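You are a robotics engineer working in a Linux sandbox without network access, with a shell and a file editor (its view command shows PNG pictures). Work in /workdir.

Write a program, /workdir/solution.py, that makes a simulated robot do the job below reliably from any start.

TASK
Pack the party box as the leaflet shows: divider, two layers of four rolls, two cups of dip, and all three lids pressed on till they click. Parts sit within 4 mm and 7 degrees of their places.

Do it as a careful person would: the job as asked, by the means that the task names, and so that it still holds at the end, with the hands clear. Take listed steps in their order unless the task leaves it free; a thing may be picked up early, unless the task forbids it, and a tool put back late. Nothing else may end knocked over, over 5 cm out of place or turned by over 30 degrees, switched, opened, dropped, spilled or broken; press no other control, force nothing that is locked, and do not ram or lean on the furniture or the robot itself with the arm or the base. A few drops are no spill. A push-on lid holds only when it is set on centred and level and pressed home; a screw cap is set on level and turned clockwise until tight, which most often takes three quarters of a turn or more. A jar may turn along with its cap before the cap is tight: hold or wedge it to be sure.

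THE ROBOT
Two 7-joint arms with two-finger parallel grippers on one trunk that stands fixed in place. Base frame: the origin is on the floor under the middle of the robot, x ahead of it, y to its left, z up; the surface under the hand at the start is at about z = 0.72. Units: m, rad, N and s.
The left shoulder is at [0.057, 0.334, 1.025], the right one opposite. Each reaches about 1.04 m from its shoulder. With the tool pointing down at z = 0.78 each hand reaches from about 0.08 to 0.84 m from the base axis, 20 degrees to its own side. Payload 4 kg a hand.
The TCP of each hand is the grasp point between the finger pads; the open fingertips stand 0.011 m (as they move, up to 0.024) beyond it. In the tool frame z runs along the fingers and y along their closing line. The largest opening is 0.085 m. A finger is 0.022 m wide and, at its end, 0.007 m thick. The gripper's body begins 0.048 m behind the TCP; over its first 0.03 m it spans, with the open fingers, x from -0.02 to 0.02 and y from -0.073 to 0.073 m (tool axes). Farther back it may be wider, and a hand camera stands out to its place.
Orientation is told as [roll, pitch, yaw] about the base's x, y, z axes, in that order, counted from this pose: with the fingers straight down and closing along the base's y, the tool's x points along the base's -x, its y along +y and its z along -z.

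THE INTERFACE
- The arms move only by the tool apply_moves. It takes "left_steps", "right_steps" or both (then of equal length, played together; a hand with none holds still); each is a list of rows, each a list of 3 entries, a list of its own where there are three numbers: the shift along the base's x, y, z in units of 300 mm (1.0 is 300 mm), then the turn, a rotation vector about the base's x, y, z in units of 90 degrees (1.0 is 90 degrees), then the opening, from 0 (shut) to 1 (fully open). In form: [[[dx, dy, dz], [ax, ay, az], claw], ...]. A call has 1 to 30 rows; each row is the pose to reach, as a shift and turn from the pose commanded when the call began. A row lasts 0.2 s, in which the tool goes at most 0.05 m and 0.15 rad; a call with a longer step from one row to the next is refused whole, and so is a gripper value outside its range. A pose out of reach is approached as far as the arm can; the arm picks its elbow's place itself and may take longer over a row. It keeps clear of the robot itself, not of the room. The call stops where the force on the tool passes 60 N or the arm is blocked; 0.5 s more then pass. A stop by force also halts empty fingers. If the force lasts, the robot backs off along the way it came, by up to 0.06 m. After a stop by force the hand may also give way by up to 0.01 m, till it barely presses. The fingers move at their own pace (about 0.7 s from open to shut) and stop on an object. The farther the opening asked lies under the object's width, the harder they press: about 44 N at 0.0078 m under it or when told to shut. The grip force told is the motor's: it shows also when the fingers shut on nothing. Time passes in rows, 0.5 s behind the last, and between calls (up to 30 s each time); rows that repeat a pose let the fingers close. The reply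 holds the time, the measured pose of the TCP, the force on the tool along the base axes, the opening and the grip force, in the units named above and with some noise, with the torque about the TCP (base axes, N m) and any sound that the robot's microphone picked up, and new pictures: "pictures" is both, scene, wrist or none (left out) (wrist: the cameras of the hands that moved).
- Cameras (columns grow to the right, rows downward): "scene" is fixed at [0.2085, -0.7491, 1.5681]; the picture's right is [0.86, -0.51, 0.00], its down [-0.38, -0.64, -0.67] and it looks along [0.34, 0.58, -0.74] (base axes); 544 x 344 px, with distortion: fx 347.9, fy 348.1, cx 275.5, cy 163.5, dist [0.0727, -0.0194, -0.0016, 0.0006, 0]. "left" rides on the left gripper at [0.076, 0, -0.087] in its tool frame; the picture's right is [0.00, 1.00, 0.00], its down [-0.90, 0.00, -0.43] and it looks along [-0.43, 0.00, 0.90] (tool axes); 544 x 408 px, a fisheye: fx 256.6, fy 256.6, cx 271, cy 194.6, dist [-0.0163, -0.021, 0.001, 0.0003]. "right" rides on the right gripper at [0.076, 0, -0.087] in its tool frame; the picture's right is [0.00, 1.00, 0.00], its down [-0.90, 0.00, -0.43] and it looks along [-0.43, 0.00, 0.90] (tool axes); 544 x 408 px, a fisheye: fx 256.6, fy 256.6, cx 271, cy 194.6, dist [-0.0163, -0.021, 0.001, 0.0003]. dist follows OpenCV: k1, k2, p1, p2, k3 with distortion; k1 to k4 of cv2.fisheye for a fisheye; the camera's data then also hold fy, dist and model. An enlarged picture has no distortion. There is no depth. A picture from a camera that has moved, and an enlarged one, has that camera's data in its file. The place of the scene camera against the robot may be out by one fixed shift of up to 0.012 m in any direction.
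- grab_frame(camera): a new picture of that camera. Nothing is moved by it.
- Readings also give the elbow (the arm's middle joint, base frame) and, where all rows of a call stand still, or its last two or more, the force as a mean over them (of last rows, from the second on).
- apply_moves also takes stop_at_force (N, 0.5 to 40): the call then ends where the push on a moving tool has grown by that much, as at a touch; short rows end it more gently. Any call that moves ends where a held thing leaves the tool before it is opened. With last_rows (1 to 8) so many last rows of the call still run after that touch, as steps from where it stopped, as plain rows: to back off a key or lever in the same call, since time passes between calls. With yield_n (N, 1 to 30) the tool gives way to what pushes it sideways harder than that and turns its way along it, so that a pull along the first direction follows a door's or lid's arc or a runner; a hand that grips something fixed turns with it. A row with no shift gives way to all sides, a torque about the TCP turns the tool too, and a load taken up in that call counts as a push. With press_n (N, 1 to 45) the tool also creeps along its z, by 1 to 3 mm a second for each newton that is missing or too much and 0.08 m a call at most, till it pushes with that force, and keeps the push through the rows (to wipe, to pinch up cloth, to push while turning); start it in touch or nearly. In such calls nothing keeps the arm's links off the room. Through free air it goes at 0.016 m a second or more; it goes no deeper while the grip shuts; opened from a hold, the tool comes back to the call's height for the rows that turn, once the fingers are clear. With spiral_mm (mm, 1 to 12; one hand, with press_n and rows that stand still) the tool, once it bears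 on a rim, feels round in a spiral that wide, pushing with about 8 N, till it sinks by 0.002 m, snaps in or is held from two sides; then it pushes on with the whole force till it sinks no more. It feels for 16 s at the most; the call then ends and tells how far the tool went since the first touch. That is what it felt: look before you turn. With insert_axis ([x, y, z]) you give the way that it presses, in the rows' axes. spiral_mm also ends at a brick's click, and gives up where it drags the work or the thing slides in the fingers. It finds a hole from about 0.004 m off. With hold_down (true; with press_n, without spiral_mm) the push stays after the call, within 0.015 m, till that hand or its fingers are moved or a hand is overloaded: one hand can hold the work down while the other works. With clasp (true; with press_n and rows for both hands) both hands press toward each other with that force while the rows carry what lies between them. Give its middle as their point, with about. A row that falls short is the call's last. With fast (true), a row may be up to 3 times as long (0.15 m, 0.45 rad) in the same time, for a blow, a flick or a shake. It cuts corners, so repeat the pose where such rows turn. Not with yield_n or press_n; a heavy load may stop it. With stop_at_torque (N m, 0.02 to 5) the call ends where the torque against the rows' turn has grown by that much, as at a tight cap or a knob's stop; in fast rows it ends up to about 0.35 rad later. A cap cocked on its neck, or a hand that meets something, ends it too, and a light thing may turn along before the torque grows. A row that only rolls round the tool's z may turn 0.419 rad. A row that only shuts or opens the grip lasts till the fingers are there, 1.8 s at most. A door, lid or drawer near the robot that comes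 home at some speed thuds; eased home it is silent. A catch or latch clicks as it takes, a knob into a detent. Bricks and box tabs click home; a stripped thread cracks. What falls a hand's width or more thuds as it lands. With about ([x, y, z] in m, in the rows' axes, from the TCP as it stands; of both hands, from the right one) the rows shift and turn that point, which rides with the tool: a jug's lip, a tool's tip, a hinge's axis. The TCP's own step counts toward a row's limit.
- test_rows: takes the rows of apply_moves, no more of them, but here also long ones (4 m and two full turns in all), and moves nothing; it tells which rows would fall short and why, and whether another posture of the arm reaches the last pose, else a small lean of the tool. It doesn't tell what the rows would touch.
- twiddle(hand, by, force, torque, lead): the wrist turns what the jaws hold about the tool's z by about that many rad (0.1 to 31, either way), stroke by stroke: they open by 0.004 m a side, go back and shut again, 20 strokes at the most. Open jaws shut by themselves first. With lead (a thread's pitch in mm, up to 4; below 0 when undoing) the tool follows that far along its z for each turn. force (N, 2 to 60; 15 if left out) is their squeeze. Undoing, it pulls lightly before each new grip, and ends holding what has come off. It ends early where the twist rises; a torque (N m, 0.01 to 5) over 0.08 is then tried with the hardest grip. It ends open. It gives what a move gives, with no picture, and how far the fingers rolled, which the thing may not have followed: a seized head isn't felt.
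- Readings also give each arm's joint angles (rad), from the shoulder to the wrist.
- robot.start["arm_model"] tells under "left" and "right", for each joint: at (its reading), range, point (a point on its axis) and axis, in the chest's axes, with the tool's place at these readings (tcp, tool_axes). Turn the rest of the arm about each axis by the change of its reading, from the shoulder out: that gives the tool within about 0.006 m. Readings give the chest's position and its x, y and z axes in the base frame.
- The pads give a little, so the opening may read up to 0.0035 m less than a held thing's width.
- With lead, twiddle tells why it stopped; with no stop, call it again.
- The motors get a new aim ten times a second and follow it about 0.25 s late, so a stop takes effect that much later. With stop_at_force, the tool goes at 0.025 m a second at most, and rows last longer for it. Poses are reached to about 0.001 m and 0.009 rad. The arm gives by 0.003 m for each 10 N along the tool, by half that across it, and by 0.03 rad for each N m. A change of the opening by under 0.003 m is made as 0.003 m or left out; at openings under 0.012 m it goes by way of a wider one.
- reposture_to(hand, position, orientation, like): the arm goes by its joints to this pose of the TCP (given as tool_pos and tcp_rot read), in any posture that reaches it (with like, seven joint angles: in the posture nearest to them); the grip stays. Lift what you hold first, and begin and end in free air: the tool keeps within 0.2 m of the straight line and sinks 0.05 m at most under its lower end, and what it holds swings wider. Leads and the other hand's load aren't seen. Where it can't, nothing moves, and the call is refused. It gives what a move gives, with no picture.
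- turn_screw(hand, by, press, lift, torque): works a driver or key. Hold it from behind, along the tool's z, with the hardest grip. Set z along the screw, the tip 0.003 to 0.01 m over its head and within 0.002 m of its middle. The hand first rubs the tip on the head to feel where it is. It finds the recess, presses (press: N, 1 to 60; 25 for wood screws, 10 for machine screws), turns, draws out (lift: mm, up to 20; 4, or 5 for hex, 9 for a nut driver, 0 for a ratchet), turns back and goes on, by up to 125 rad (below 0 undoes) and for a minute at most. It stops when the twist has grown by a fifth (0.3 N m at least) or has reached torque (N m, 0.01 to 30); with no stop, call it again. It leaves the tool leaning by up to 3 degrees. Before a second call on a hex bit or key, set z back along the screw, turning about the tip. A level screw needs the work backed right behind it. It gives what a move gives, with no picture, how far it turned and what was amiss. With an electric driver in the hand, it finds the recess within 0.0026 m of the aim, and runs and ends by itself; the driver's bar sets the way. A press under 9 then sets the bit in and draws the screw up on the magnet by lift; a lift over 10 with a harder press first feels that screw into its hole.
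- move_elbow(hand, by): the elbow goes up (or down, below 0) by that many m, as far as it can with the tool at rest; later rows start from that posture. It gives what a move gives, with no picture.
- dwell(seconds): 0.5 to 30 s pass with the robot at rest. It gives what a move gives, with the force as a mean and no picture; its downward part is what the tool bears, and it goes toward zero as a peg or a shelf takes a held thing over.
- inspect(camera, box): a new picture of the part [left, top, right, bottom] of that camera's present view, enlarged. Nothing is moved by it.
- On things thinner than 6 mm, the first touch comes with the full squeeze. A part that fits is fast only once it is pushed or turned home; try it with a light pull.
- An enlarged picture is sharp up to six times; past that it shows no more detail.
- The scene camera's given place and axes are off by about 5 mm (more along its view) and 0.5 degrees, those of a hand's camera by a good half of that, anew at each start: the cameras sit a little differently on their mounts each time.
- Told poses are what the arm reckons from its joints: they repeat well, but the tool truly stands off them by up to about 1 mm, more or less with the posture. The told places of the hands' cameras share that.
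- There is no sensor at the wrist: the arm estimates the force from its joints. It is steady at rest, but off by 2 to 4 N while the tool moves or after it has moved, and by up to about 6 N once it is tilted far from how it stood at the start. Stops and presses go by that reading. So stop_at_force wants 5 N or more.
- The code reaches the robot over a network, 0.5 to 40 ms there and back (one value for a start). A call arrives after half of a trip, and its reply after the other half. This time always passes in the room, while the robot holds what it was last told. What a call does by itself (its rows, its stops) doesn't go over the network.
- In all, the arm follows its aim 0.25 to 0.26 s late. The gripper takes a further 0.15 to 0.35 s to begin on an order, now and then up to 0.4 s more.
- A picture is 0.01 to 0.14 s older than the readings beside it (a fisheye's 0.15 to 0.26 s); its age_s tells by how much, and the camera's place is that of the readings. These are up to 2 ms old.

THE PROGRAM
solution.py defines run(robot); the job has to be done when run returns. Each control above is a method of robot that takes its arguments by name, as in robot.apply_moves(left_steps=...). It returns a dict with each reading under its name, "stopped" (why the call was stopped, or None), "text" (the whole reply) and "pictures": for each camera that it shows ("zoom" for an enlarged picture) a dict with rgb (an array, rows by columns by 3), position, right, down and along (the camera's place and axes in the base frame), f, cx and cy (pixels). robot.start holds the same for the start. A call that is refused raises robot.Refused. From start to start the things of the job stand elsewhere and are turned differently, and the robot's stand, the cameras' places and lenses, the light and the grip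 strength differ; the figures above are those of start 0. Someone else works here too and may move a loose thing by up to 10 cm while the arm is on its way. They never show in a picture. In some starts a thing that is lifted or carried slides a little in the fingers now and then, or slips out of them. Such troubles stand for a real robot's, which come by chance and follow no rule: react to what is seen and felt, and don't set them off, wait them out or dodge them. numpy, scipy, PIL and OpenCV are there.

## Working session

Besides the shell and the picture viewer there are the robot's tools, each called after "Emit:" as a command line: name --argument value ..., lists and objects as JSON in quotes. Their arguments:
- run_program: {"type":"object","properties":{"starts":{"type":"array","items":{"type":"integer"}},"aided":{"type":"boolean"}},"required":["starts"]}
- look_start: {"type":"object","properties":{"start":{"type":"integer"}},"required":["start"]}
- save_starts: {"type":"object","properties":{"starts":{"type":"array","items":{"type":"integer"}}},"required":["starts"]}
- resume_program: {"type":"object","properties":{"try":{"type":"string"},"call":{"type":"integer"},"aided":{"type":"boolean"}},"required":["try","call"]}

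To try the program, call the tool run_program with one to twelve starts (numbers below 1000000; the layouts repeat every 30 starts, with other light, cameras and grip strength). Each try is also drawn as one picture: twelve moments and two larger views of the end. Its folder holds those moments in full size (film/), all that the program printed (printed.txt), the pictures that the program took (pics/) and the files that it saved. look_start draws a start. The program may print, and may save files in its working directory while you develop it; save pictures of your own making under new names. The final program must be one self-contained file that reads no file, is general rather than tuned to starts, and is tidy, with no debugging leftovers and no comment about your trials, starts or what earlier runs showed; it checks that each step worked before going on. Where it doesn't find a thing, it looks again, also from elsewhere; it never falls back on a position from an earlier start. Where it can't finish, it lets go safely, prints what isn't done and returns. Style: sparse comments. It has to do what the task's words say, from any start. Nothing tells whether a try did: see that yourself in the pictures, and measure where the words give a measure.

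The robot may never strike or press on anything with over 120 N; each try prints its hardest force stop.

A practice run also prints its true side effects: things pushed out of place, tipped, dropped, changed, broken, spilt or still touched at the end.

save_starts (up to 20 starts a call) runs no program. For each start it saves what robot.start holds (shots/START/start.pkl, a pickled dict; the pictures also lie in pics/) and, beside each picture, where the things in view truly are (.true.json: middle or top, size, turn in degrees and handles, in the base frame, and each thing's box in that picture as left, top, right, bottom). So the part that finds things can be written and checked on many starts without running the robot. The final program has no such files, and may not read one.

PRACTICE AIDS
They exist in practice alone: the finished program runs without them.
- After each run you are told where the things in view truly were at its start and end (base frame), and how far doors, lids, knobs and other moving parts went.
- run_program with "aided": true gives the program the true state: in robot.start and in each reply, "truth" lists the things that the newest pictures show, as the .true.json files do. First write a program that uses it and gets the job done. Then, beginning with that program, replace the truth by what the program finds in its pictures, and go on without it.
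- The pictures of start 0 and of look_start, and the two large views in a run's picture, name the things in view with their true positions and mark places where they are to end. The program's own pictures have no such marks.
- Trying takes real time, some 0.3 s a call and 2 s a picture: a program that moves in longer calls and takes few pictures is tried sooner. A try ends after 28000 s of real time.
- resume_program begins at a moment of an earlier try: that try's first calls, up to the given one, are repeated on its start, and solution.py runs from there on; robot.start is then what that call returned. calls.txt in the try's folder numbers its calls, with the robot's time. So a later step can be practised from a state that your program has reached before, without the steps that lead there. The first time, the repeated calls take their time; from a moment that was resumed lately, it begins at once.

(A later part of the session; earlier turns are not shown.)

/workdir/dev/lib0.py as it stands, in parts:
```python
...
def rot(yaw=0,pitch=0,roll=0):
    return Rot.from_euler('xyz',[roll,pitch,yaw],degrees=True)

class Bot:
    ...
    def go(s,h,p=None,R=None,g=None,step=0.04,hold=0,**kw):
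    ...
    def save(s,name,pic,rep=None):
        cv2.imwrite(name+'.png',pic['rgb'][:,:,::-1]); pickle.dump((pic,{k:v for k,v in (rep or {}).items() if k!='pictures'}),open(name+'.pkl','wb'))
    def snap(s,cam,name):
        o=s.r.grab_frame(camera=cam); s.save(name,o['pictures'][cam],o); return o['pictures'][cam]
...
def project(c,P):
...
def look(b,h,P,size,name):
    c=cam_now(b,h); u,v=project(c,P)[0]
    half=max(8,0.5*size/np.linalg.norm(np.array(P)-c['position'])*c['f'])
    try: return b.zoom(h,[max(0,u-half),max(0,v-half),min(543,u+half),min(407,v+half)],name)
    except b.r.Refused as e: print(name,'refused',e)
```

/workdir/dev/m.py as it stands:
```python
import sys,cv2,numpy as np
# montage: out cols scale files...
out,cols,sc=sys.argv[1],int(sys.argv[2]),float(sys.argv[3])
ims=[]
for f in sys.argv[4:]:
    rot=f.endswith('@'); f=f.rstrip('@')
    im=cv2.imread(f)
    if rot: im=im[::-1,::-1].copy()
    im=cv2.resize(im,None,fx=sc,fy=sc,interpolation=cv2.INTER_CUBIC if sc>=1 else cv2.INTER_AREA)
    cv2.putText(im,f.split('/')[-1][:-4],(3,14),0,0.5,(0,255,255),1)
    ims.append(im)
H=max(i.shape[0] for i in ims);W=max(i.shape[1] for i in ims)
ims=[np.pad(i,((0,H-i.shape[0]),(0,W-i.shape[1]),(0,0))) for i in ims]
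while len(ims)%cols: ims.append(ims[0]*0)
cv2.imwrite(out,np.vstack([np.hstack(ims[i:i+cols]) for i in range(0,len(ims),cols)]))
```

View /tmp/a.png

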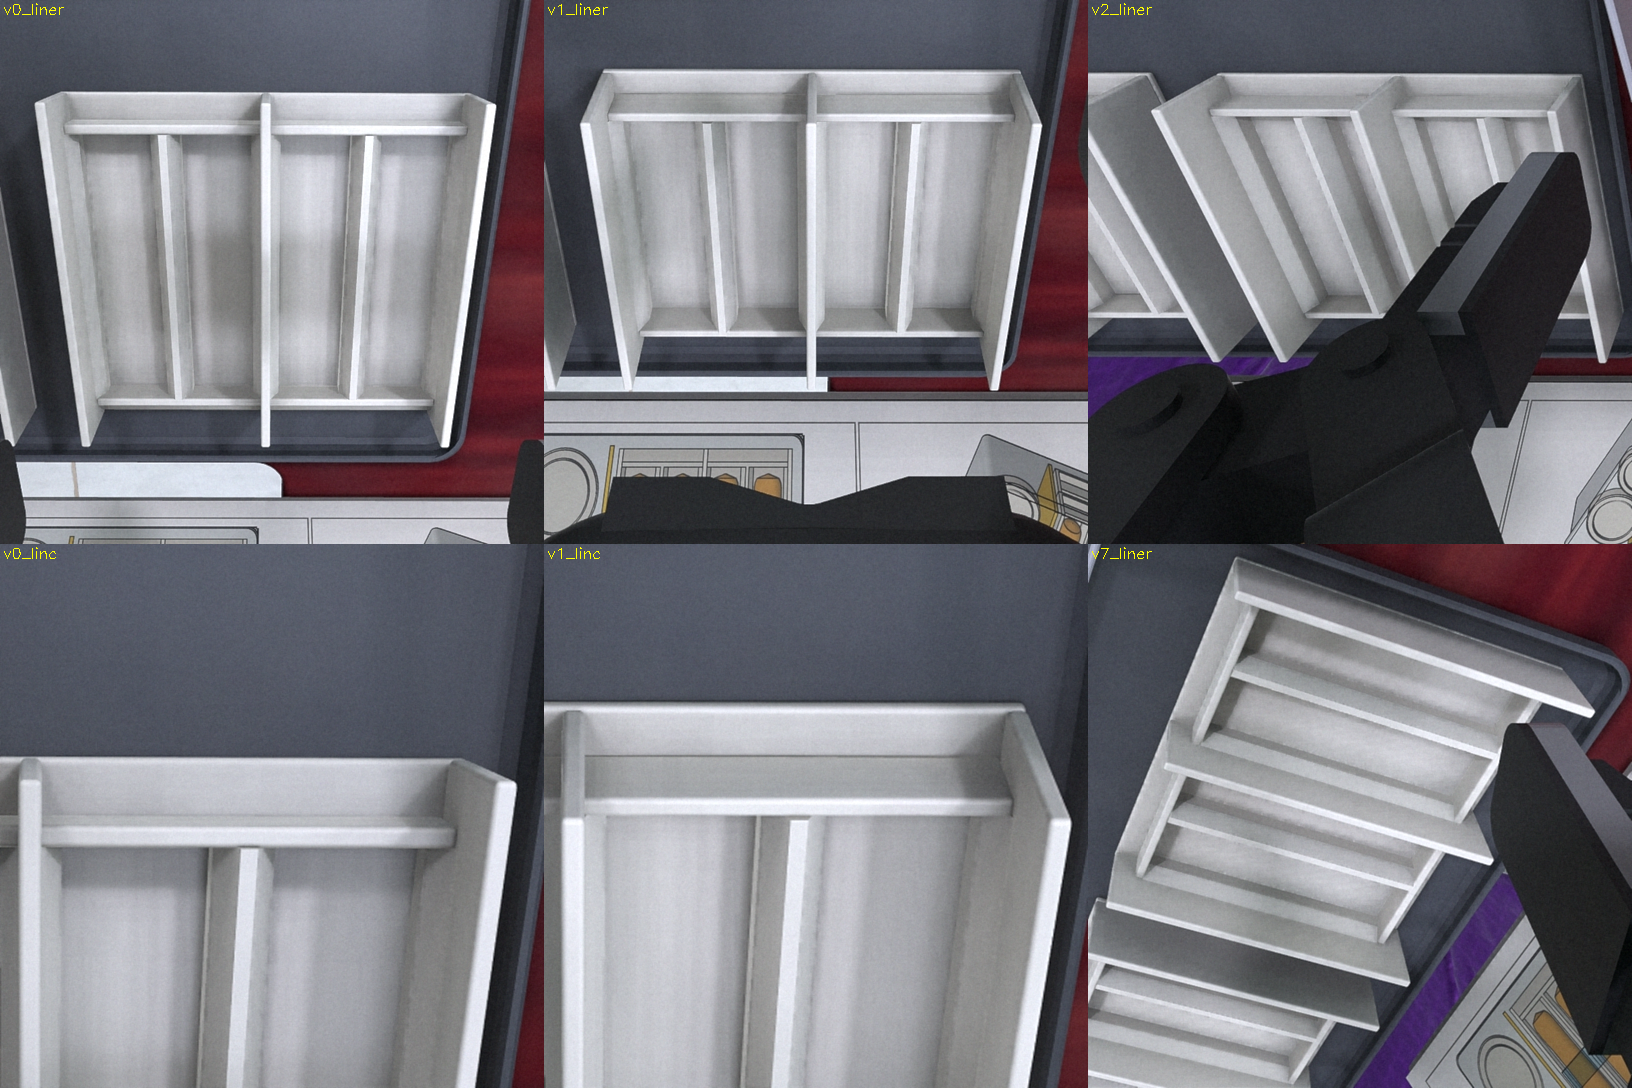

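View /tmp/b.png

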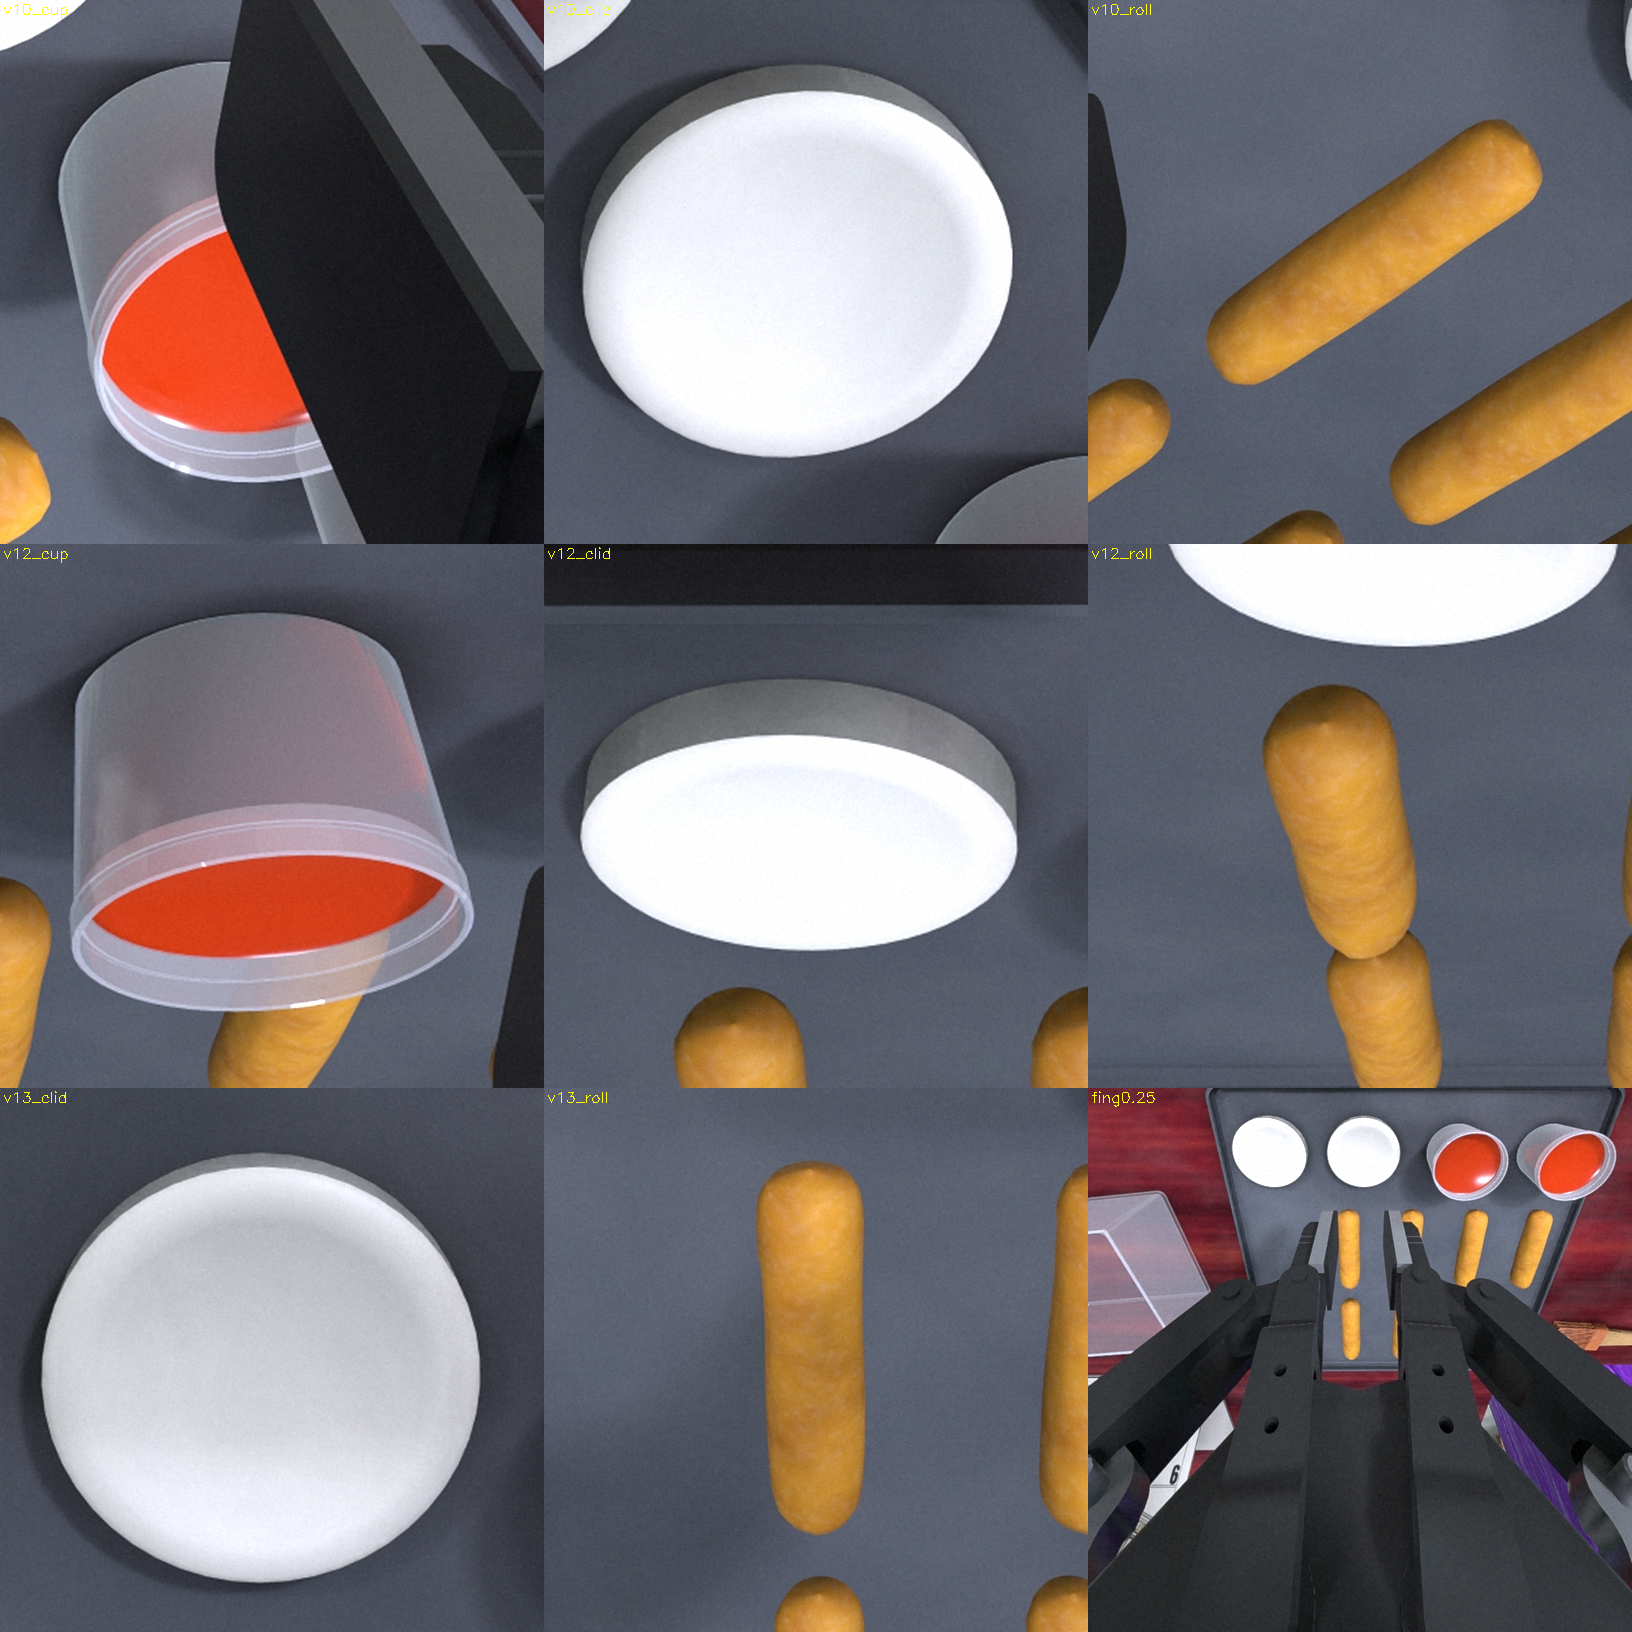

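```bash
cd /workdir; cat > dev/cal.py <<'E'
import sys,pickle,glob,numpy as np,cv2
sys.path.insert(0,'/workdir/dev')
from lib0 import *
from scipy.optimize import least_squares
def load(f): return pickle.load(open(f,'rb'))
def axes(c):
    M=np.array([c['right'],c['down'],c['along']]).T
    u,_,vt=np.linalg.svd(M); return u@vt
def unproj(c,uv):
    uv=np.atleast_2d(uv).astype(float)
    x=(uv[:,0]-c['cx'])/c['f']; y=(uv[:,1]-c['cy'])/c.get('fy',c['f'])
    if c.get('model')=='fisheye':
        td=np.hypot(x,y); t=td.copy(); k=c['dist']
        for _ in range(12): t=td/(1+k[0]*t**2+k[1]*t**4+k[2]*t**6+k[3]*t**8)
        s=np.sin(t)/np.maximum(td,1e-9); d=np.stack([x*s,y*s,np.cos(t)],1)
    else: d=np.stack([x,y,np.ones_like(x)],1)
    return d/np.linalg.norm(d,axis=1,keepdims=True)
def fixed(c,x):
    o=dict(c); M=axes(c); o['position']=c['position']+M@x[:3]; M=M@Rot.from_rotvec(x[3:6]).as_matrix()
    o['right'],o['down'],o['along']=M.T; return o
def feats(c,z=0.727,res=0.0008):
    cx,cy=c['position'][:2]; H=c['position'][2]-z; r=1.25*H
    xs=np.arange(cx-r,cx+r,res); ys=np.arange(cy-r,cy+r,res)
    X,Y=np.meshgrid(xs,ys); uv=project(c,np.stack([X.ravel(),Y.ravel(),np.full(X.size,z)],1)).astype(np.float32).reshape(*X.shape,2)
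    g=cv2.remap(c['rgb'],uv[...,0],uv[...,1],cv2.INTER_CUBIC).max(2)
    u,v=uv[...,0]-c['cx'],uv[...,1]-c['cy']
    m=(np.hypot(u,v)<245)&(uv[...,1]>5)&((v<25)|((abs(u)<75)&(v<140)))
    g=cv2.createCLAHE(3,(6,6)).apply(g)
    k,d=cv2.SIFT_create(contrastThreshold=0.015).detectAndCompute(g,m.astype(np.uint8))
    pts=np.array([p.pt for p in k]); P=np.c_[xs[0]+(pts[:,0]-.25)*res,ys[0]+(pts[:,1]-.25)*res,np.full(len(pts),z)]
    D=(P-c['position'])@axes(c); D/=np.linalg.norm(D,axis=1,keepdims=True)
    return P,D,d
def calib(cs):
    F=[feats(c) for c in cs]; I=[];J=[];A=[];B=[]
    for i in range(len(cs)):
        for j in range(i):
            ms=cv2.BFMatcher().knnMatch(F[i][2],F[j][2],k=2)
            for m,n in ms:
                if m.distance<0.75*n.distance and np.linalg.norm(F[i][0][m.queryIdx]-F[j][0][m.trainIdx])<0.012:
                    I.append(i);J.append(j);A.append(F[i][1][m.queryIdx]);B.append(F[j][1][m.trainIdx])
    I,J,A,B=map(np.array,(I,J,A,B)); M=np.array([axes(c) for c in cs]); p=np.array([c['position'] for c in cs])
    def tri(x):
        R=M@Rot.from_rotvec(x[3:6]).as_matrix(); o=p+M@x[:3]
        a=np.einsum('nij,nj->ni',R[I],A); b=np.einsum('nij,nj->ni',R[J],B); n=np.cross(a,b); s=np.linalg.norm(n,axis=1)
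        w=o[J]-o[I]; t=np.einsum('ni,ni->n',np.cross(w,b),n)/s**2
        return np.einsum('ni,ni->n',w,n)/s, o[I]+a*t[:,None]
    x=np.zeros(6)
    for sc in(0.002,0.0005,0.0002):
        r=least_squares(lambda x:tri(x)[0],x,loss='cauchy',f_scale=sc,x_scale=[1e-3]*3+[3e-3]*3); x=r.x
    e,P=tri(x); print(len(e),'med',np.median(abs(e))*1e3,'x',np.round(x[:3]*1e3,2),np.round(np.degrees(x[3:]),3))
    h,b=np.histogram(P[:,2],np.arange(0.714,0.75,0.001)); print(dict(zip(np.round(b,3).tolist(),h.tolist())))
    return x
if __name__=='__main__':
    cs=[load(f'/workdir/runs/005_start0/v{k}.pkl')[0] for k in range(14)]
    x=calib(cs); np.save('/workdir/dev/x005.npy',x)
    calib(cs[:8]); calib(cs[8:]); calib(cs[::2]); calib(cs[1::2])
E
python3 dev/cal.py
```

```text
436 med 0.8115015843429287 x [0.42 2.57 3.24] [0.493 0.188 0.091]
{0.714: 1, 0.715: 10, 0.716: 12, 0.717: 14, 0.718: 27, 0.719: 33, 0.72: 45, 0.721: 57, 0.722: 36, 0.723: 29, 0.724: 23, 0.725: 22, 0.726: 16, 0.727: 10, 0.728: 10, 0.729: 4, 0.73: 10, 0.731: 10, 0.732: 6, 0.733: 6, 0.734: 1, 0.735: 8, 0.736: 5, 0.737: 4, 0.738: 3, 0.739: 2, 0.74: 4, 0.741: 3, 0.742: 0, 0.743: 0, 0.744: 4, 0.745: 1, 0.746: 1, 0.747: 0, 0.748: 1, 0.749: 0}
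157 med 0.9290370387316387 x [  1.96 -95.8  208.05] [0.368 0.087 0.107]
{0.714: 0, 0.715: 0, 0.716: 0, 0.717: 0, 0.718: 0, 0.719: 0, 0.72: 0, 0.721: 0, 0.722: 0, 0.723: 0, 0.724: 0, 0.725: 0, 0.726: 0, 0.727: 0, 0.728: 0, 0.729: 0, 0.73: 0, 0.731: 0, 0.732: 0, 0.733: 0, 0.734: 0, 0.735: 0, 0.736: 0, 0.737: 0, 0.738: 0, 0.739: 0, 0.74: 0, 0.741: 0, 0.742: 0, 0.743: 0, 0.744: 0, 0.745: 0, 0.746: 0, 0.747: 0, 0.748: 0, 0.749: 0}
69 med 0.5314597353150281 x [0.42 1.75 2.78] [ 0.197  0.123 -0.081]
{0.714: 0, 0.715: 1, 0.716: 0, 0.717: 3, 0.718: 7, 0.719: 3, 0.72: 5, 0.721: 12, 0.722: 4, 0.723: 5, 0.724: 5, 0.725: 3, 0.726: 5, 0.727: 1, 0.728: 2, 0.729: 2, 0.73: 1, 0.731: 2, 0.732: 1, 0.733: 1, 0.734: 0, 0.735: 0, 0.736: 1, 0.737: 0, 0.738: 1, 0.739: 1, 0.74: 0, 0.741: 0, 0.742: 1, 0.743: 1, 0.744: 0, 0.745: 0, 0.746: 0, 0.747: 0, 0.748: 0, 0.749: 0}
65 med 0.5638986295931516 x [ -1.64  39.46 -65.35] [1.552 0.621 0.485]
{0.714: 0, 0.715: 0, 0.716: 0, 0.717: 0, 0.718: 0, 0.719: 0, 0.72: 0, 0.721: 0, 0.722: 0, 0.723: 0, 0.724: 0, 0.725: 0, 0.726: 0, 0.727: 0, 0.728: 0, 0.729: 0, 0.73: 0, 0.731: 0, 0.732: 0, 0.733: 0, 0.734: 0, 0.735: 0, 0.736: 0, 0.737: 0, 0.738: 0, 0.739: 0, 0.74: 0, 0.741: 0, 0.742: 0, 0.743: 0, 0.744: 0, 0.745: 0, 0.746: 0, 0.747: 0, 0.748: 0, 0.749: 0}
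123 med 0.8233844270748061 x [-1.12  4.31  1.41] [ 0.729  0.389 -0.053]
{0.714: 1, 0.715: 1, 0.716: 3, 0.717: 6, 0.718: 5, 0.719: 1, 0.72: 4, 0.721: 6, 0.722: 7, 0.723: 10, 0.724: 17, 0.725: 12, 0.726: 16, 0.727: 5, 0.728: 2, 0.729: 2, 0.73: 3, 0.731: 1, 0.732: 3, 0.733: 0, 0.734: 5, 0.735: 2, 0.736: 0, 0.737: 1, 0.738: 0, 0.739: 2, 0.74: 0, 0.741: 0, 0.742: 0, 0.743: 1, 0.744: 0, 0.745: 0, 0.746: 0, 0.747: 0, 0.748: 1, 0.749: 0}
```

```bash
cd /workdir; python3 - <<'E'
import sys; sys.path.insert(0,'dev')
from cal import *
import os
for k in (1,2,4,10,12):
    fs=sorted(glob.glob(f'runs/005_start0/v{k}_*.pkl'))+[f'runs/005_start0/v{k}.pkl']
    L=[load(f) for f in fs]; L.sort(key=lambda a:a[1]['clock'])
    for c,r in L: print(k,r['clock'],c['position'],c['along'],c['age_s'],r['right_tool_pos'],r['right_tcp_rot'],c['f'])
print(r['text'])
cs=[load(f'/workdir/runs/005_start0/v{k}.pkl')[0] for k in range(14)]
def ortho(c,x0,x1,y0,y1,z,res):
    X,Y=np.meshgrid(np.arange(x0,x1,res),np.arange(y0,y1,res),indexing='ij')
    uv=project(c,np.stack([X.ravel(),Y.ravel(),np.full(X.size,z)],1)).astype(np.float32).reshape(*X.shape,2)
    return cv2.remap(c['rgb'],uv[...,0],uv[...,1],cv2.INTER_CUBIC)
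ims=[ortho(cs[k],0.38,0.78,-0.35,0.05,0.72,0.00075) for k in (2,3,8,9,7,1)]
cv2.imwrite('/tmp/a.png',np.vstack([np.hstack(ims[:3]),np.hstack(ims[3:])])[:,:,::-1])
E
```

```text
Traceback (most recent call last):
  File "<stdin>", line 6, in <module>
  File "<stdin>", line 6, in <lambda>
KeyError: 'clock'
```

View /tmp/a.png

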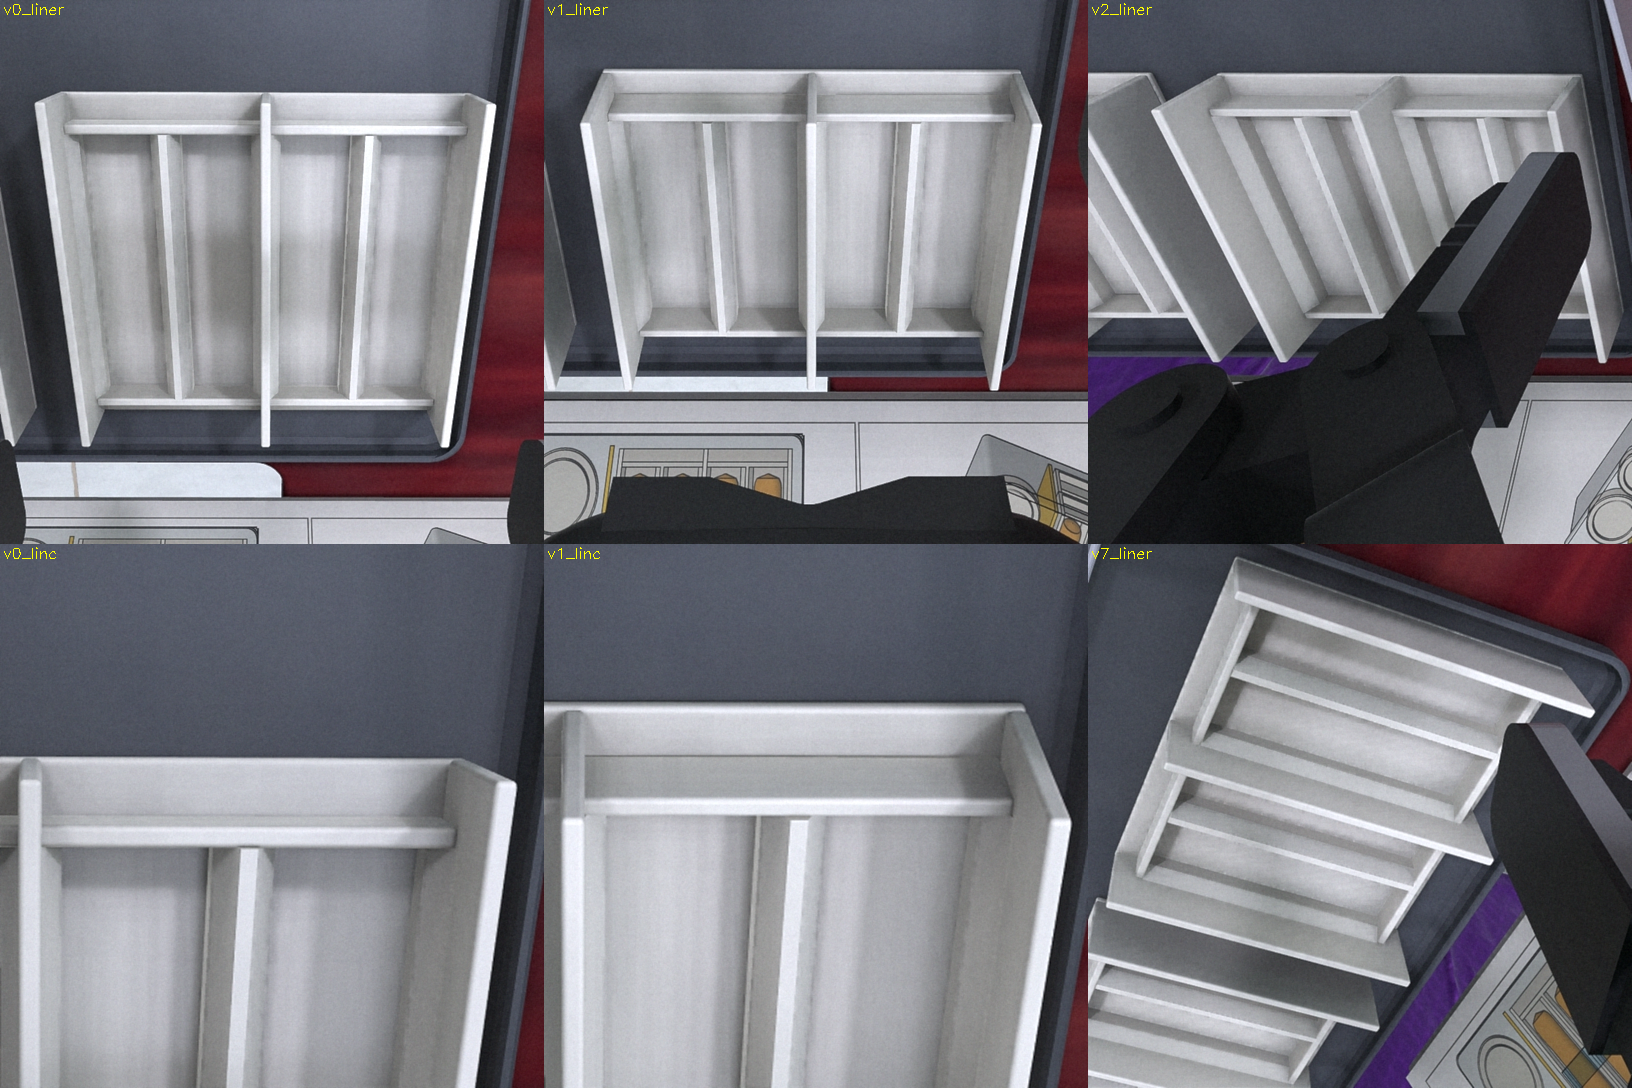

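```bash
cd /workdir; python3 - <<'E'
import sys; sys.path.insert(0,'dev')
from cal import *
import os
for k in (2,10):
    fs=[f'runs/005_start0/v{k}.pkl']+sorted(glob.glob(f'runs/005_start0/v{k}_*.pkl'))
    L=[load(f) for f in fs]
    for c,r in L: print(k,c['position'],c['along'],c['age_s'],c['f'])
print(r)
cs=[load(f'/workdir/runs/005_start0/v{k}.pkl')[0] for k in range(14)]
def ortho(c,x0,x1,y0,y1,z,res):
    X,Y=np.meshgrid(np.arange(x0,x1,res),np.arange(y0,y1,res),indexing='ij')
    uv=project(c,np.stack([X.ravel(),Y.ravel(),np.full(X.size,z)],1)).astype(np.float32).reshape(*X.shape,2)
    return cv2.remap(c['rgb'],uv[...,0],uv[...,1],cv2.INTER_CUBIC)
ims=[ortho(cs[k],0.38,0.78,-0.35,0.05,0.72,0.001) for k in (2,3,8,9,7,1)]
cv2.imwrite('/tmp/a.png',np.vstack([np.hstack(ims[:3]),np.hstack(ims[3:])])[:,:,::-1])
E
cd runs/005_start0;  python3 ../../dev/m.py /tmp/b.png 3 1 v2_rib.png v2_rib2.png v1_rib.png v2_lidc.png v4_lidc.png v4_hand.png v6_div.png v5_div.png v3_boxc.png
```

```text
2 [ 0.5037 -0.1999  0.9268] [ 0.4313 -0.0025 -0.9022] 0.23 256.6
2 [ 0.5036 -0.2     0.9269] [ 0.4314 -0.0021 -0.9021] 0.209 126.8
2 [ 0.5036 -0.2001  0.9269] [ 0.4315 -0.0021 -0.902 ] 0.232 728.4
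2 [ 0.5036 -0.2     0.9269] [ 0.4315 -0.0021 -0.9021] 0.216 2029.4
2 [ 0.5037 -0.1999  0.9269] [ 0.4314 -0.0023 -0.9021] 0.213 644.5
2 [ 0.5037 -0.2     0.9269] [ 0.4314 -0.0023 -0.9021] 0.219 2029.4
2 [ 0.5036 -0.2     0.9269] [ 0.4314 -0.0022 -0.9021] 0.226 1536.5
10 [0.421  0.0015 0.9277] [ 0.2753  0.3266 -0.9042] 0.209 256.6
10 [0.4211 0.0014 0.9277] [ 0.2754  0.3267 -0.9042] 0.233 1713.7
10 [0.421  0.0015 0.9276] [ 0.2753  0.3266 -0.9042] 0.216 1626.7
10 [0.4211 0.0014 0.9277] [ 0.2754  0.3267 -0.9041] 0.206 1215.7
{'stopped': None, 'text': '4.74 times; it has an f, cx and cy of its own', '4.74 times; it has an f, cx and cy of its own': ''}
```

View /tmp/b.png

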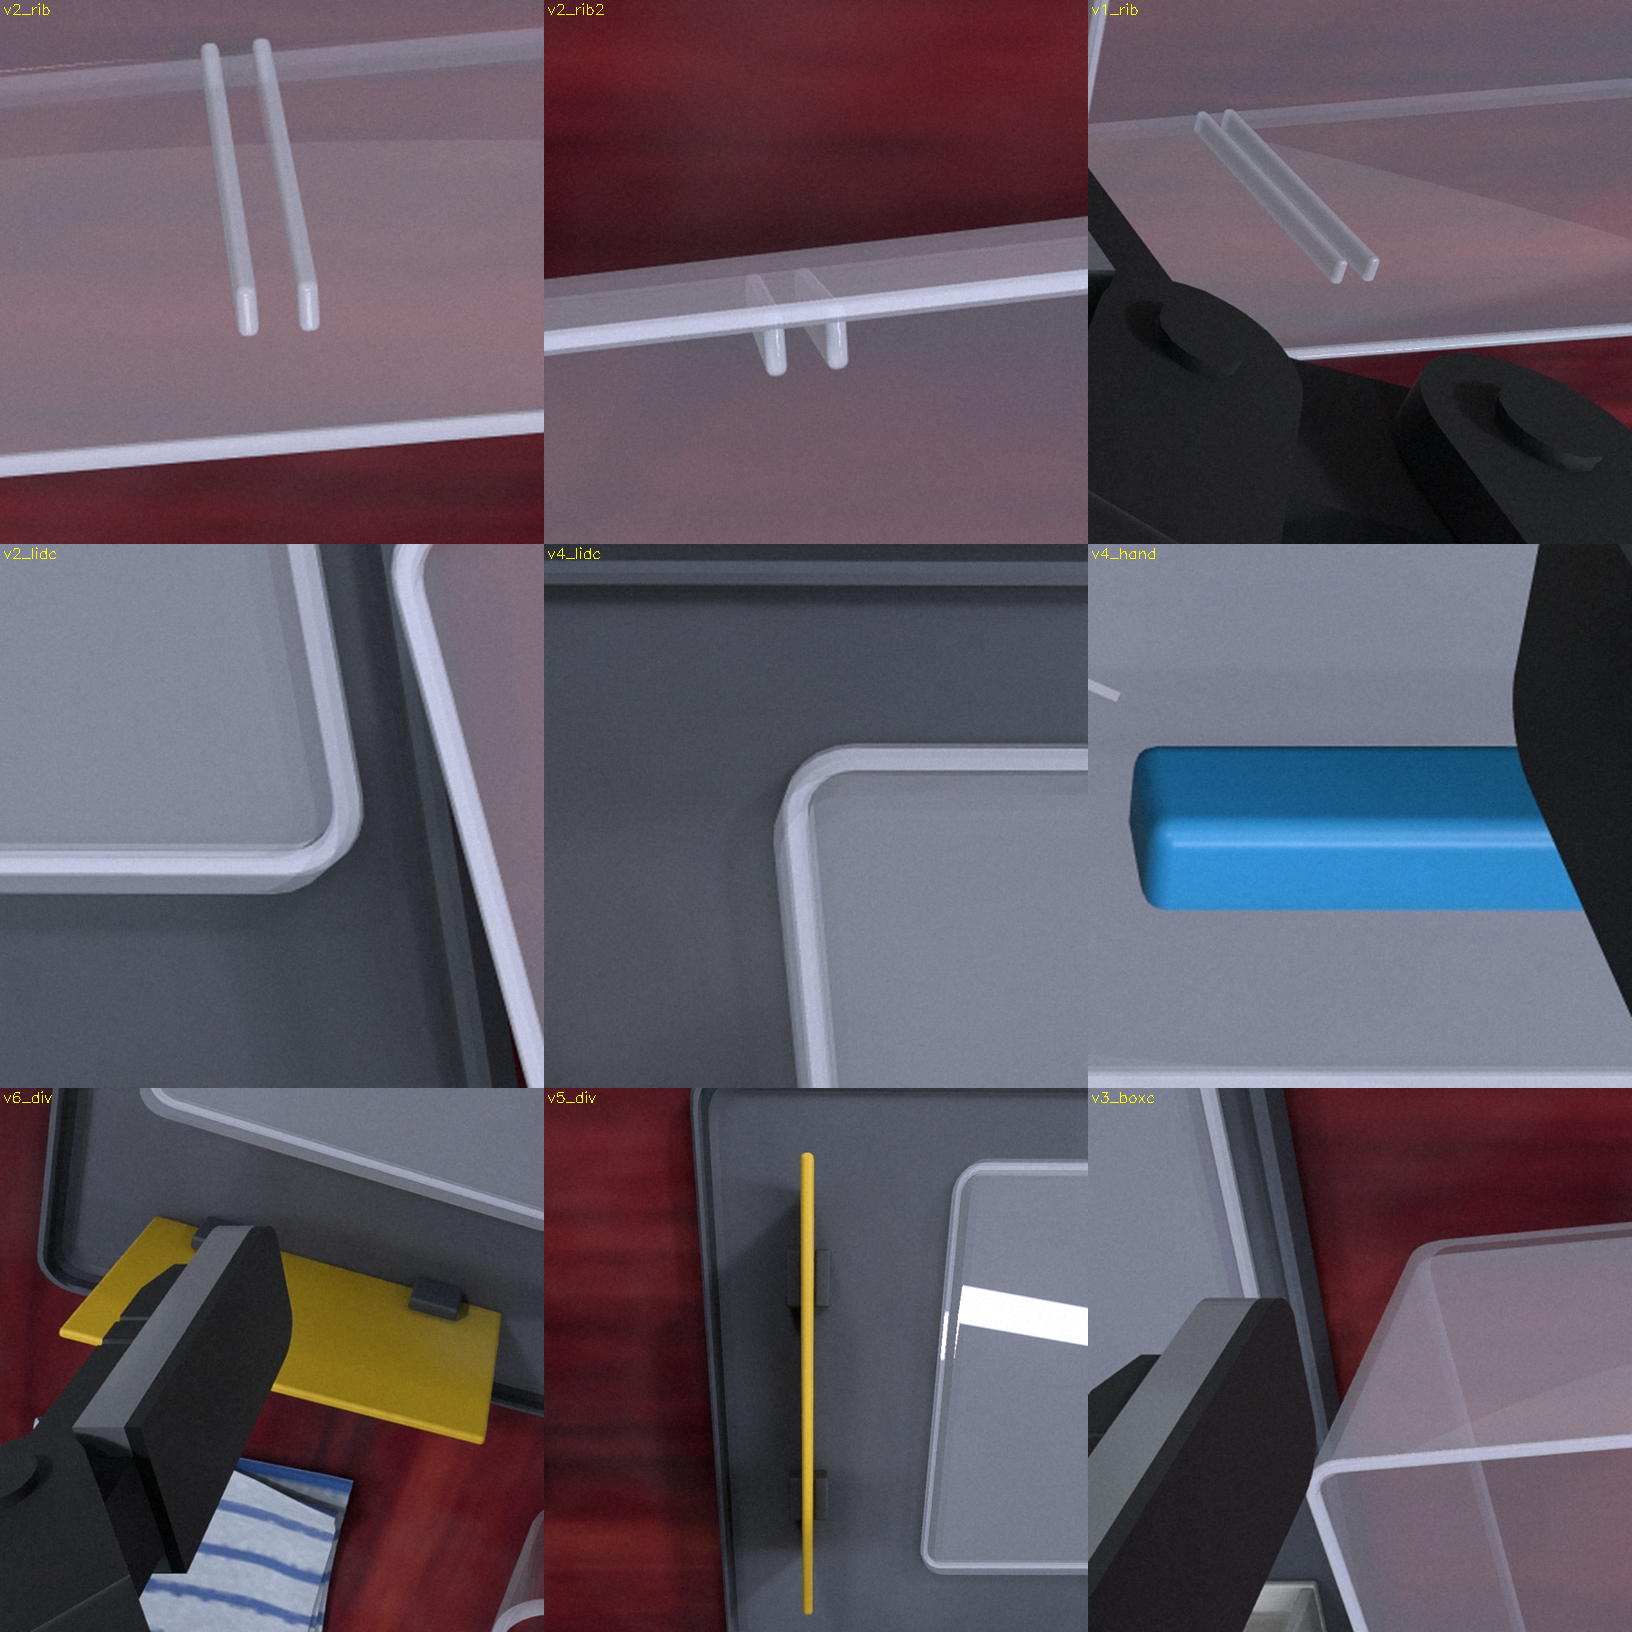

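```bash
cd /workdir; cat > dev/t1.py <<'E'
import sys; sys.path.insert(0,'dev')
from cal import *
D='runs/005_start0/'
for n in ['v0_liner','v1_liner','v2_liner','v7_liner','v13_clid','v13_roll','v5_div','v0_linc','v12_clid']:
    z=load(D+n+'.pkl')[0]; c=load(D+n.split('_')[0]+'.pkl')[0]
    H,W=z['rgb'].shape[:2]; U,V=np.meshgrid(np.arange(W),np.arange(H))
    d=unproj(z,np.c_[U.ravel(),V.ravel()])@axes(c).T+c['position']
    uv=project(c,d).astype(np.float32).reshape(H,W,2)
    a=cv2.remap(c['rgb'],uv[...,0],uv[...,1],cv2.INTER_CUBIC).mean(2).astype(np.float32)
    k=z['f']/c['f']
    b=cv2.GaussianBlur(z['rgb'].mean(2).astype(np.float32),(0,0),0.8*k)
    M=np.eye(2,3,dtype=np.float32); cc,M=cv2.findTransformECC(a,b,M,cv2.MOTION_AFFINE,(3,100,1e-6),None,1)
    print(n,round(k,2),round(cc,3),'shift zoom px',np.round(M@[272,272,1]-272,2),np.round(M[:,:2].ravel(),4))
E
python3 dev/t1.py
```

```text
v0_liner 2.66 0.984 shift zoom px [1.39 3.34] [9.9900e-01 1.0000e-04 1.9000e-03 1.0021e+00]
v1_liner 2.95 0.983 shift zoom px [1.22 1.54] [ 9.982e-01 -4.000e-04 -1.500e-03  9.994e-01]
v2_liner 2.51 0.992 shift zoom px [1.68 1.39] [1.0009e+00 1.0000e-04 2.0000e-04 1.0004e+00]
v7_liner 3.04 0.983 shift zoom px [1.38 1.08] [9.9900e-01 7.0000e-04 8.0000e-04 1.0007e+00]
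v13_clid 6.48 0.998 shift zoom px [7.89 1.98] [ 0.9909 -0.0051  0.0051  0.9971]
v13_roll 5.03 0.974 shift zoom px [6.2 1.1] [1.0031 0.0011 0.0058 1.0014]
v5_div 2.26 0.982 shift zoom px [1.42 0.58] [1.0001e+00 2.0000e-04 5.0000e-04 9.9900e-01]
v0_linc 5.61 0.98 shift zoom px [3.66 9.77] [1.0029 0.0011 0.0029 0.9874]
v12_clid 7.67 0.996 shift zoom px [-2.98 10.11] [9.813e-01 9.400e-03 6.000e-04 9.844e-01]
```

```bash
cd /workdir; cat dev/lib0.py > solution.py; cat >> solution.py <<'E'

def run(robot):
    b=Bot(robot); h='right'
    b.go('left',[0.40,0.55,1.05])
    B=[0.577,-0.145,0.782]
    b.go(h,[0.577,-0.25,0.90],rot())
    b.go(h,[0.577,-0.145,0.90],rot())
    for i in range(4):
        b.snap(h,f's{i}'); o=robot.dwell(seconds=0.5); print(o['clock'],o['right_tool_pos'],o['right_tcp_rot'])
    k=0
    for p,R in [([0.577,-0.145,0.90],rot(0)),([0.577,-0.145,0.90],rot(45)),([0.577,-0.145,0.90],rot(90)),([0.577,-0.145,0.90],rot(-45)),([0.577,-0.145,0.90],rot(-90)),([0.577,-0.145,0.90],rot(-135)),
                ([0.60,-0.145,0.85],rot(0)),([0.60,-0.145,1.0],rot(0)),([0.66,-0.145,0.9],rot(0)),([0.60,-0.07,0.9],rot(0)),([0.60,-0.22,0.9],rot(0)),([0.56,-0.145,0.9],rot(0,-25)),([0.60,-0.145,0.9],rot(0,0,25)),([0.60,-0.145,0.9],rot(0,0,-25))]:
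        o=b.go(h,p,R,hold=5); print(k,o['right_tool_pos'],o['right_tcp_rot'],o['right_joint angles'],o.get("right joints allow a turn about the tool's z of"),o['right_wrist_force'])
        b.snap(h,f'c{k}'); look(b,h,B,0.24,f'c{k}_z'); k+=1
    # leaflet plan view
    b.go(h,[0.70,-0.30,0.93],rot(0,-30),hold=5)
    b.snap(h,'plan'); look(b,h,[0.80,-0.33,0.775],0.17,'plan_z')
    # finger profile
    b.go(h,[0.50,-0.05,1.0],rot(0,0))
    b.go(h,[0.50,0.0,1.0],rot(-90,0),g=0.66,hold=5)
    b.go('left',[0.50,0.30,1.0],rot(0,0))
    b.go('left',[0.50,0.13,1.06],rot(-90,-60),hold=5)
    print(b.last['text'])
    b.snap('left','fp'); look(b,'left',[0.5,0,1.02],0.16,'fp_z');look(b,'left',[0.545,0,1.01],0.07,'fp_z2')
    b.go(h,R=rot(0,0),hold=5); look(b,'left',[0.5,0.03,1.02],0.10,'fp_z3')
    print(b.last['text'])
E
```

```text
(no output)
```

Emit:
run_program --starts '[0]'

```text
start 0: the program ran to its end; ended at 67 s after 65 calls; force stops 0; side effects: none; picture: runs/006_start0/film.png
truly, at the start (base frame, m): party box middle [0.577, -0.145, 0.751], turned -84.0 degrees; divider middle [0.505, -0.537, 0.751], turned -90.0 degrees; fluted liner middle [0.668, -0.345, 0.737], turned -90.0 degrees; fried party roll middle [0.667, 0.275, 0.734], turned 0.0 degrees; fried party roll middle [0.667, 0.22, 0.734], turned 0.0 degrees; fried party roll middle [0.667, 0.165, 0.734], turned 0.0 degrees; fried party roll middle [0.667, 0.11, 0.734], turned 0.0 degrees; fluted liner middle [0.668, -0.495, 0.737], turned -90.0 degrees; fried party roll middle [0.56, 0.275, 0.734], turned 0.0 degrees; fried party roll middle [0.56, 0.22, 0.734], turned 0.0 degrees; fried party roll middle [0.56, 0.165, 0.734], turned 0.0 degrees; fried party roll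 middle [0.56, 0.11, 0.734], turned 0.0 degrees; dip cup middle [0.468, 0.269, 0.742], turned -90.0 degrees; dip cup middle [0.468, 0.196, 0.742], turned -90.0 degrees; cup lid middle [0.468, 0.123, 0.728], turned -90.0 degrees; cup lid middle [0.468, 0.05, 0.728], turned -90.0 degrees
truly, at the end (base frame, m): party box middle [0.577, -0.145, 0.751], turned -84.0 degrees; divider middle [0.505, -0.537, 0.751], turned -90.0 degrees; fluted liner middle [0.668, -0.345, 0.737], turned -90.0 degrees; fried party roll middle [0.667, 0.275, 0.734], turned 0.0 degrees; fried party roll middle [0.667, 0.22, 0.734], turned 0.0 degrees; fried party roll middle [0.667, 0.165, 0.734], turned 0.0 degrees; fried party roll middle [0.667, 0.11, 0.734], turned 0.0 degrees; fluted liner middle [0.668, -0.495, 0.737], turned -90.0 degrees; fried party roll middle [0.56, 0.275, 0.734], turned 0.0 degrees; fried party roll middle [0.56, 0.22, 0.734], turned 0.0 degrees; fried party roll middle [0.56, 0.165, 0.734], turned 0.0 degrees; fried party roll middle [0.56, 0.11, 0.734], turned 0.0 degrees; dip cup middle [0.468, 0.269, 0.742], turned -90.0 degrees; dip cup middle [0.468, 0.196, 0.742], turned -90.0 degrees; cup lid middle [0.468, 0.123, 0.728], turned -90.0 degrees; cup lid middle [0.468, 0.05, 0.728], turned -90.0 degrees
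0.1453, 0.8999] [0.204, -0.387, -0.502] [-0.314, 1.04, -1.482, 1.857, 1.524, 1.33, 1.112] [4.189, -1.92] [1.5, 2.0, -1.3]
12 [0.5987, -0.1452, 0.9] [0.392, 0.19, -0.424] [-0.471, 1.346, -1.691, 1.384, 1.112, 1.377, 1.742] [6.109, -1.396] [0.7, 3.7, 0.0]
13 [0.5991, -0.1452, 0.8997] [-0.393, -0.19, -0.421] [0.141, 1.148, -1.155, 1.0, 1.225, 1.852, 1.681] [5.061, -1.396] [0.5, 0.7, -0.2]
STOPPED stopped in row 5 (left hand): the arm was blocked (upper arm on something outside); the commanded pose is now the measured one
clock: 62.9
left_tool_pos: [0.4975, 0.2466, 1.0234]
left_tcp_rot: [-0.127, -0.244, -0.377]
left_wrist_force: [-0.2, -0.5, -1.5]
left_torque: [0.02, -0.1, 0.04]
left_gripper_width: 0.0853
left_gripper_force: 0.2
left_joint angles: [-0.831, 0.815, -1.686, 1.698, 0.822, 1.293, 2.62]
left_elbow: [0.2542, 0.5621, 1.3179]
right_tool_pos: [0.4991, -0.0004, 1.0]
right_tcp_rot: [-0.005, -0.002, -2.03]
right_wrist_force: [-1.4, 1.4, 0.5]
right_torque: [-0.22, -0.26, 0.16]
right_gripper_width: 0.0565
right_gripper_force: 0.1
right_joint angles: [0.178, 0.833, -1.087, 1.127, 0.71, 1.55, 0.005]
right_elbow: [0.3638, -0.284, 1.312]
left joints allow a turn about the tool's z of: [0.698, -6.283]
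the left upper arm leant on something, up to 81 N
chest position: [-0.0, -0.0001, 1.0248]
chest axes: [[1.0, 0.0, 0.0], [0.0, 1.0, 0.0], [0.0, 0.0, 1.0]]
hardest press of base, trunk or arm so far: 81 N
stops so far: 1
stopped in row 5 (left hand): the arm was blocked (upper arm on something outside); the commanded pose is now the measured one
clock: 67.0
left_tool_pos: [0.4976, 0.2467, 1.0234]
left_tcp_rot: [-0.126, -0.243, -0.375]
left_wrist_force: [-0.1, -0.6, -1.5]
left_mean force: [-0.15, -0.62, -1.57]
left_torque: [0.02, -0.09, 0.02]
left_gripper_width: 0.0853
left_gripper_force: 0.0
left_joint angles: [-0.831, 0.817, -1.688, 1.698, 0.824, 1.295, 2.62]
left_elbow: [0.2542, 0.5621, 1.3179]
right_tool_pos: [0.4993, -0.0, 1.0004]
right_tcp_rot: [0.0, -0.004, -0.461]
right_wrist_force: [-0.5, 1.7, -1.3]
right_mean force: [-0.64, 1.68, -1.22]
right_torque: [-0.08, -0.09, 0.04]
right_gripper_width: 0.0565
right_gripper_force: 0.0
right_joint angles: [0.133, 0.955, -1.372, 1.127, 0.939, 1.674, 1.449]
right_elbow: [0.398, -0.2949, 1.273]
right joints allow a turn about the tool's z of: [5.061, -1.745]
chest position: [-0.0, -0.0001, 1.0248]
chest axes: [[1.0, 0.0, 0.0], [0.0, 1.0, 0.0], [0.0, 0.0, 1.0]]
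hardest press of base, trunk or arm so far: 81 N
stops so far: 1
```

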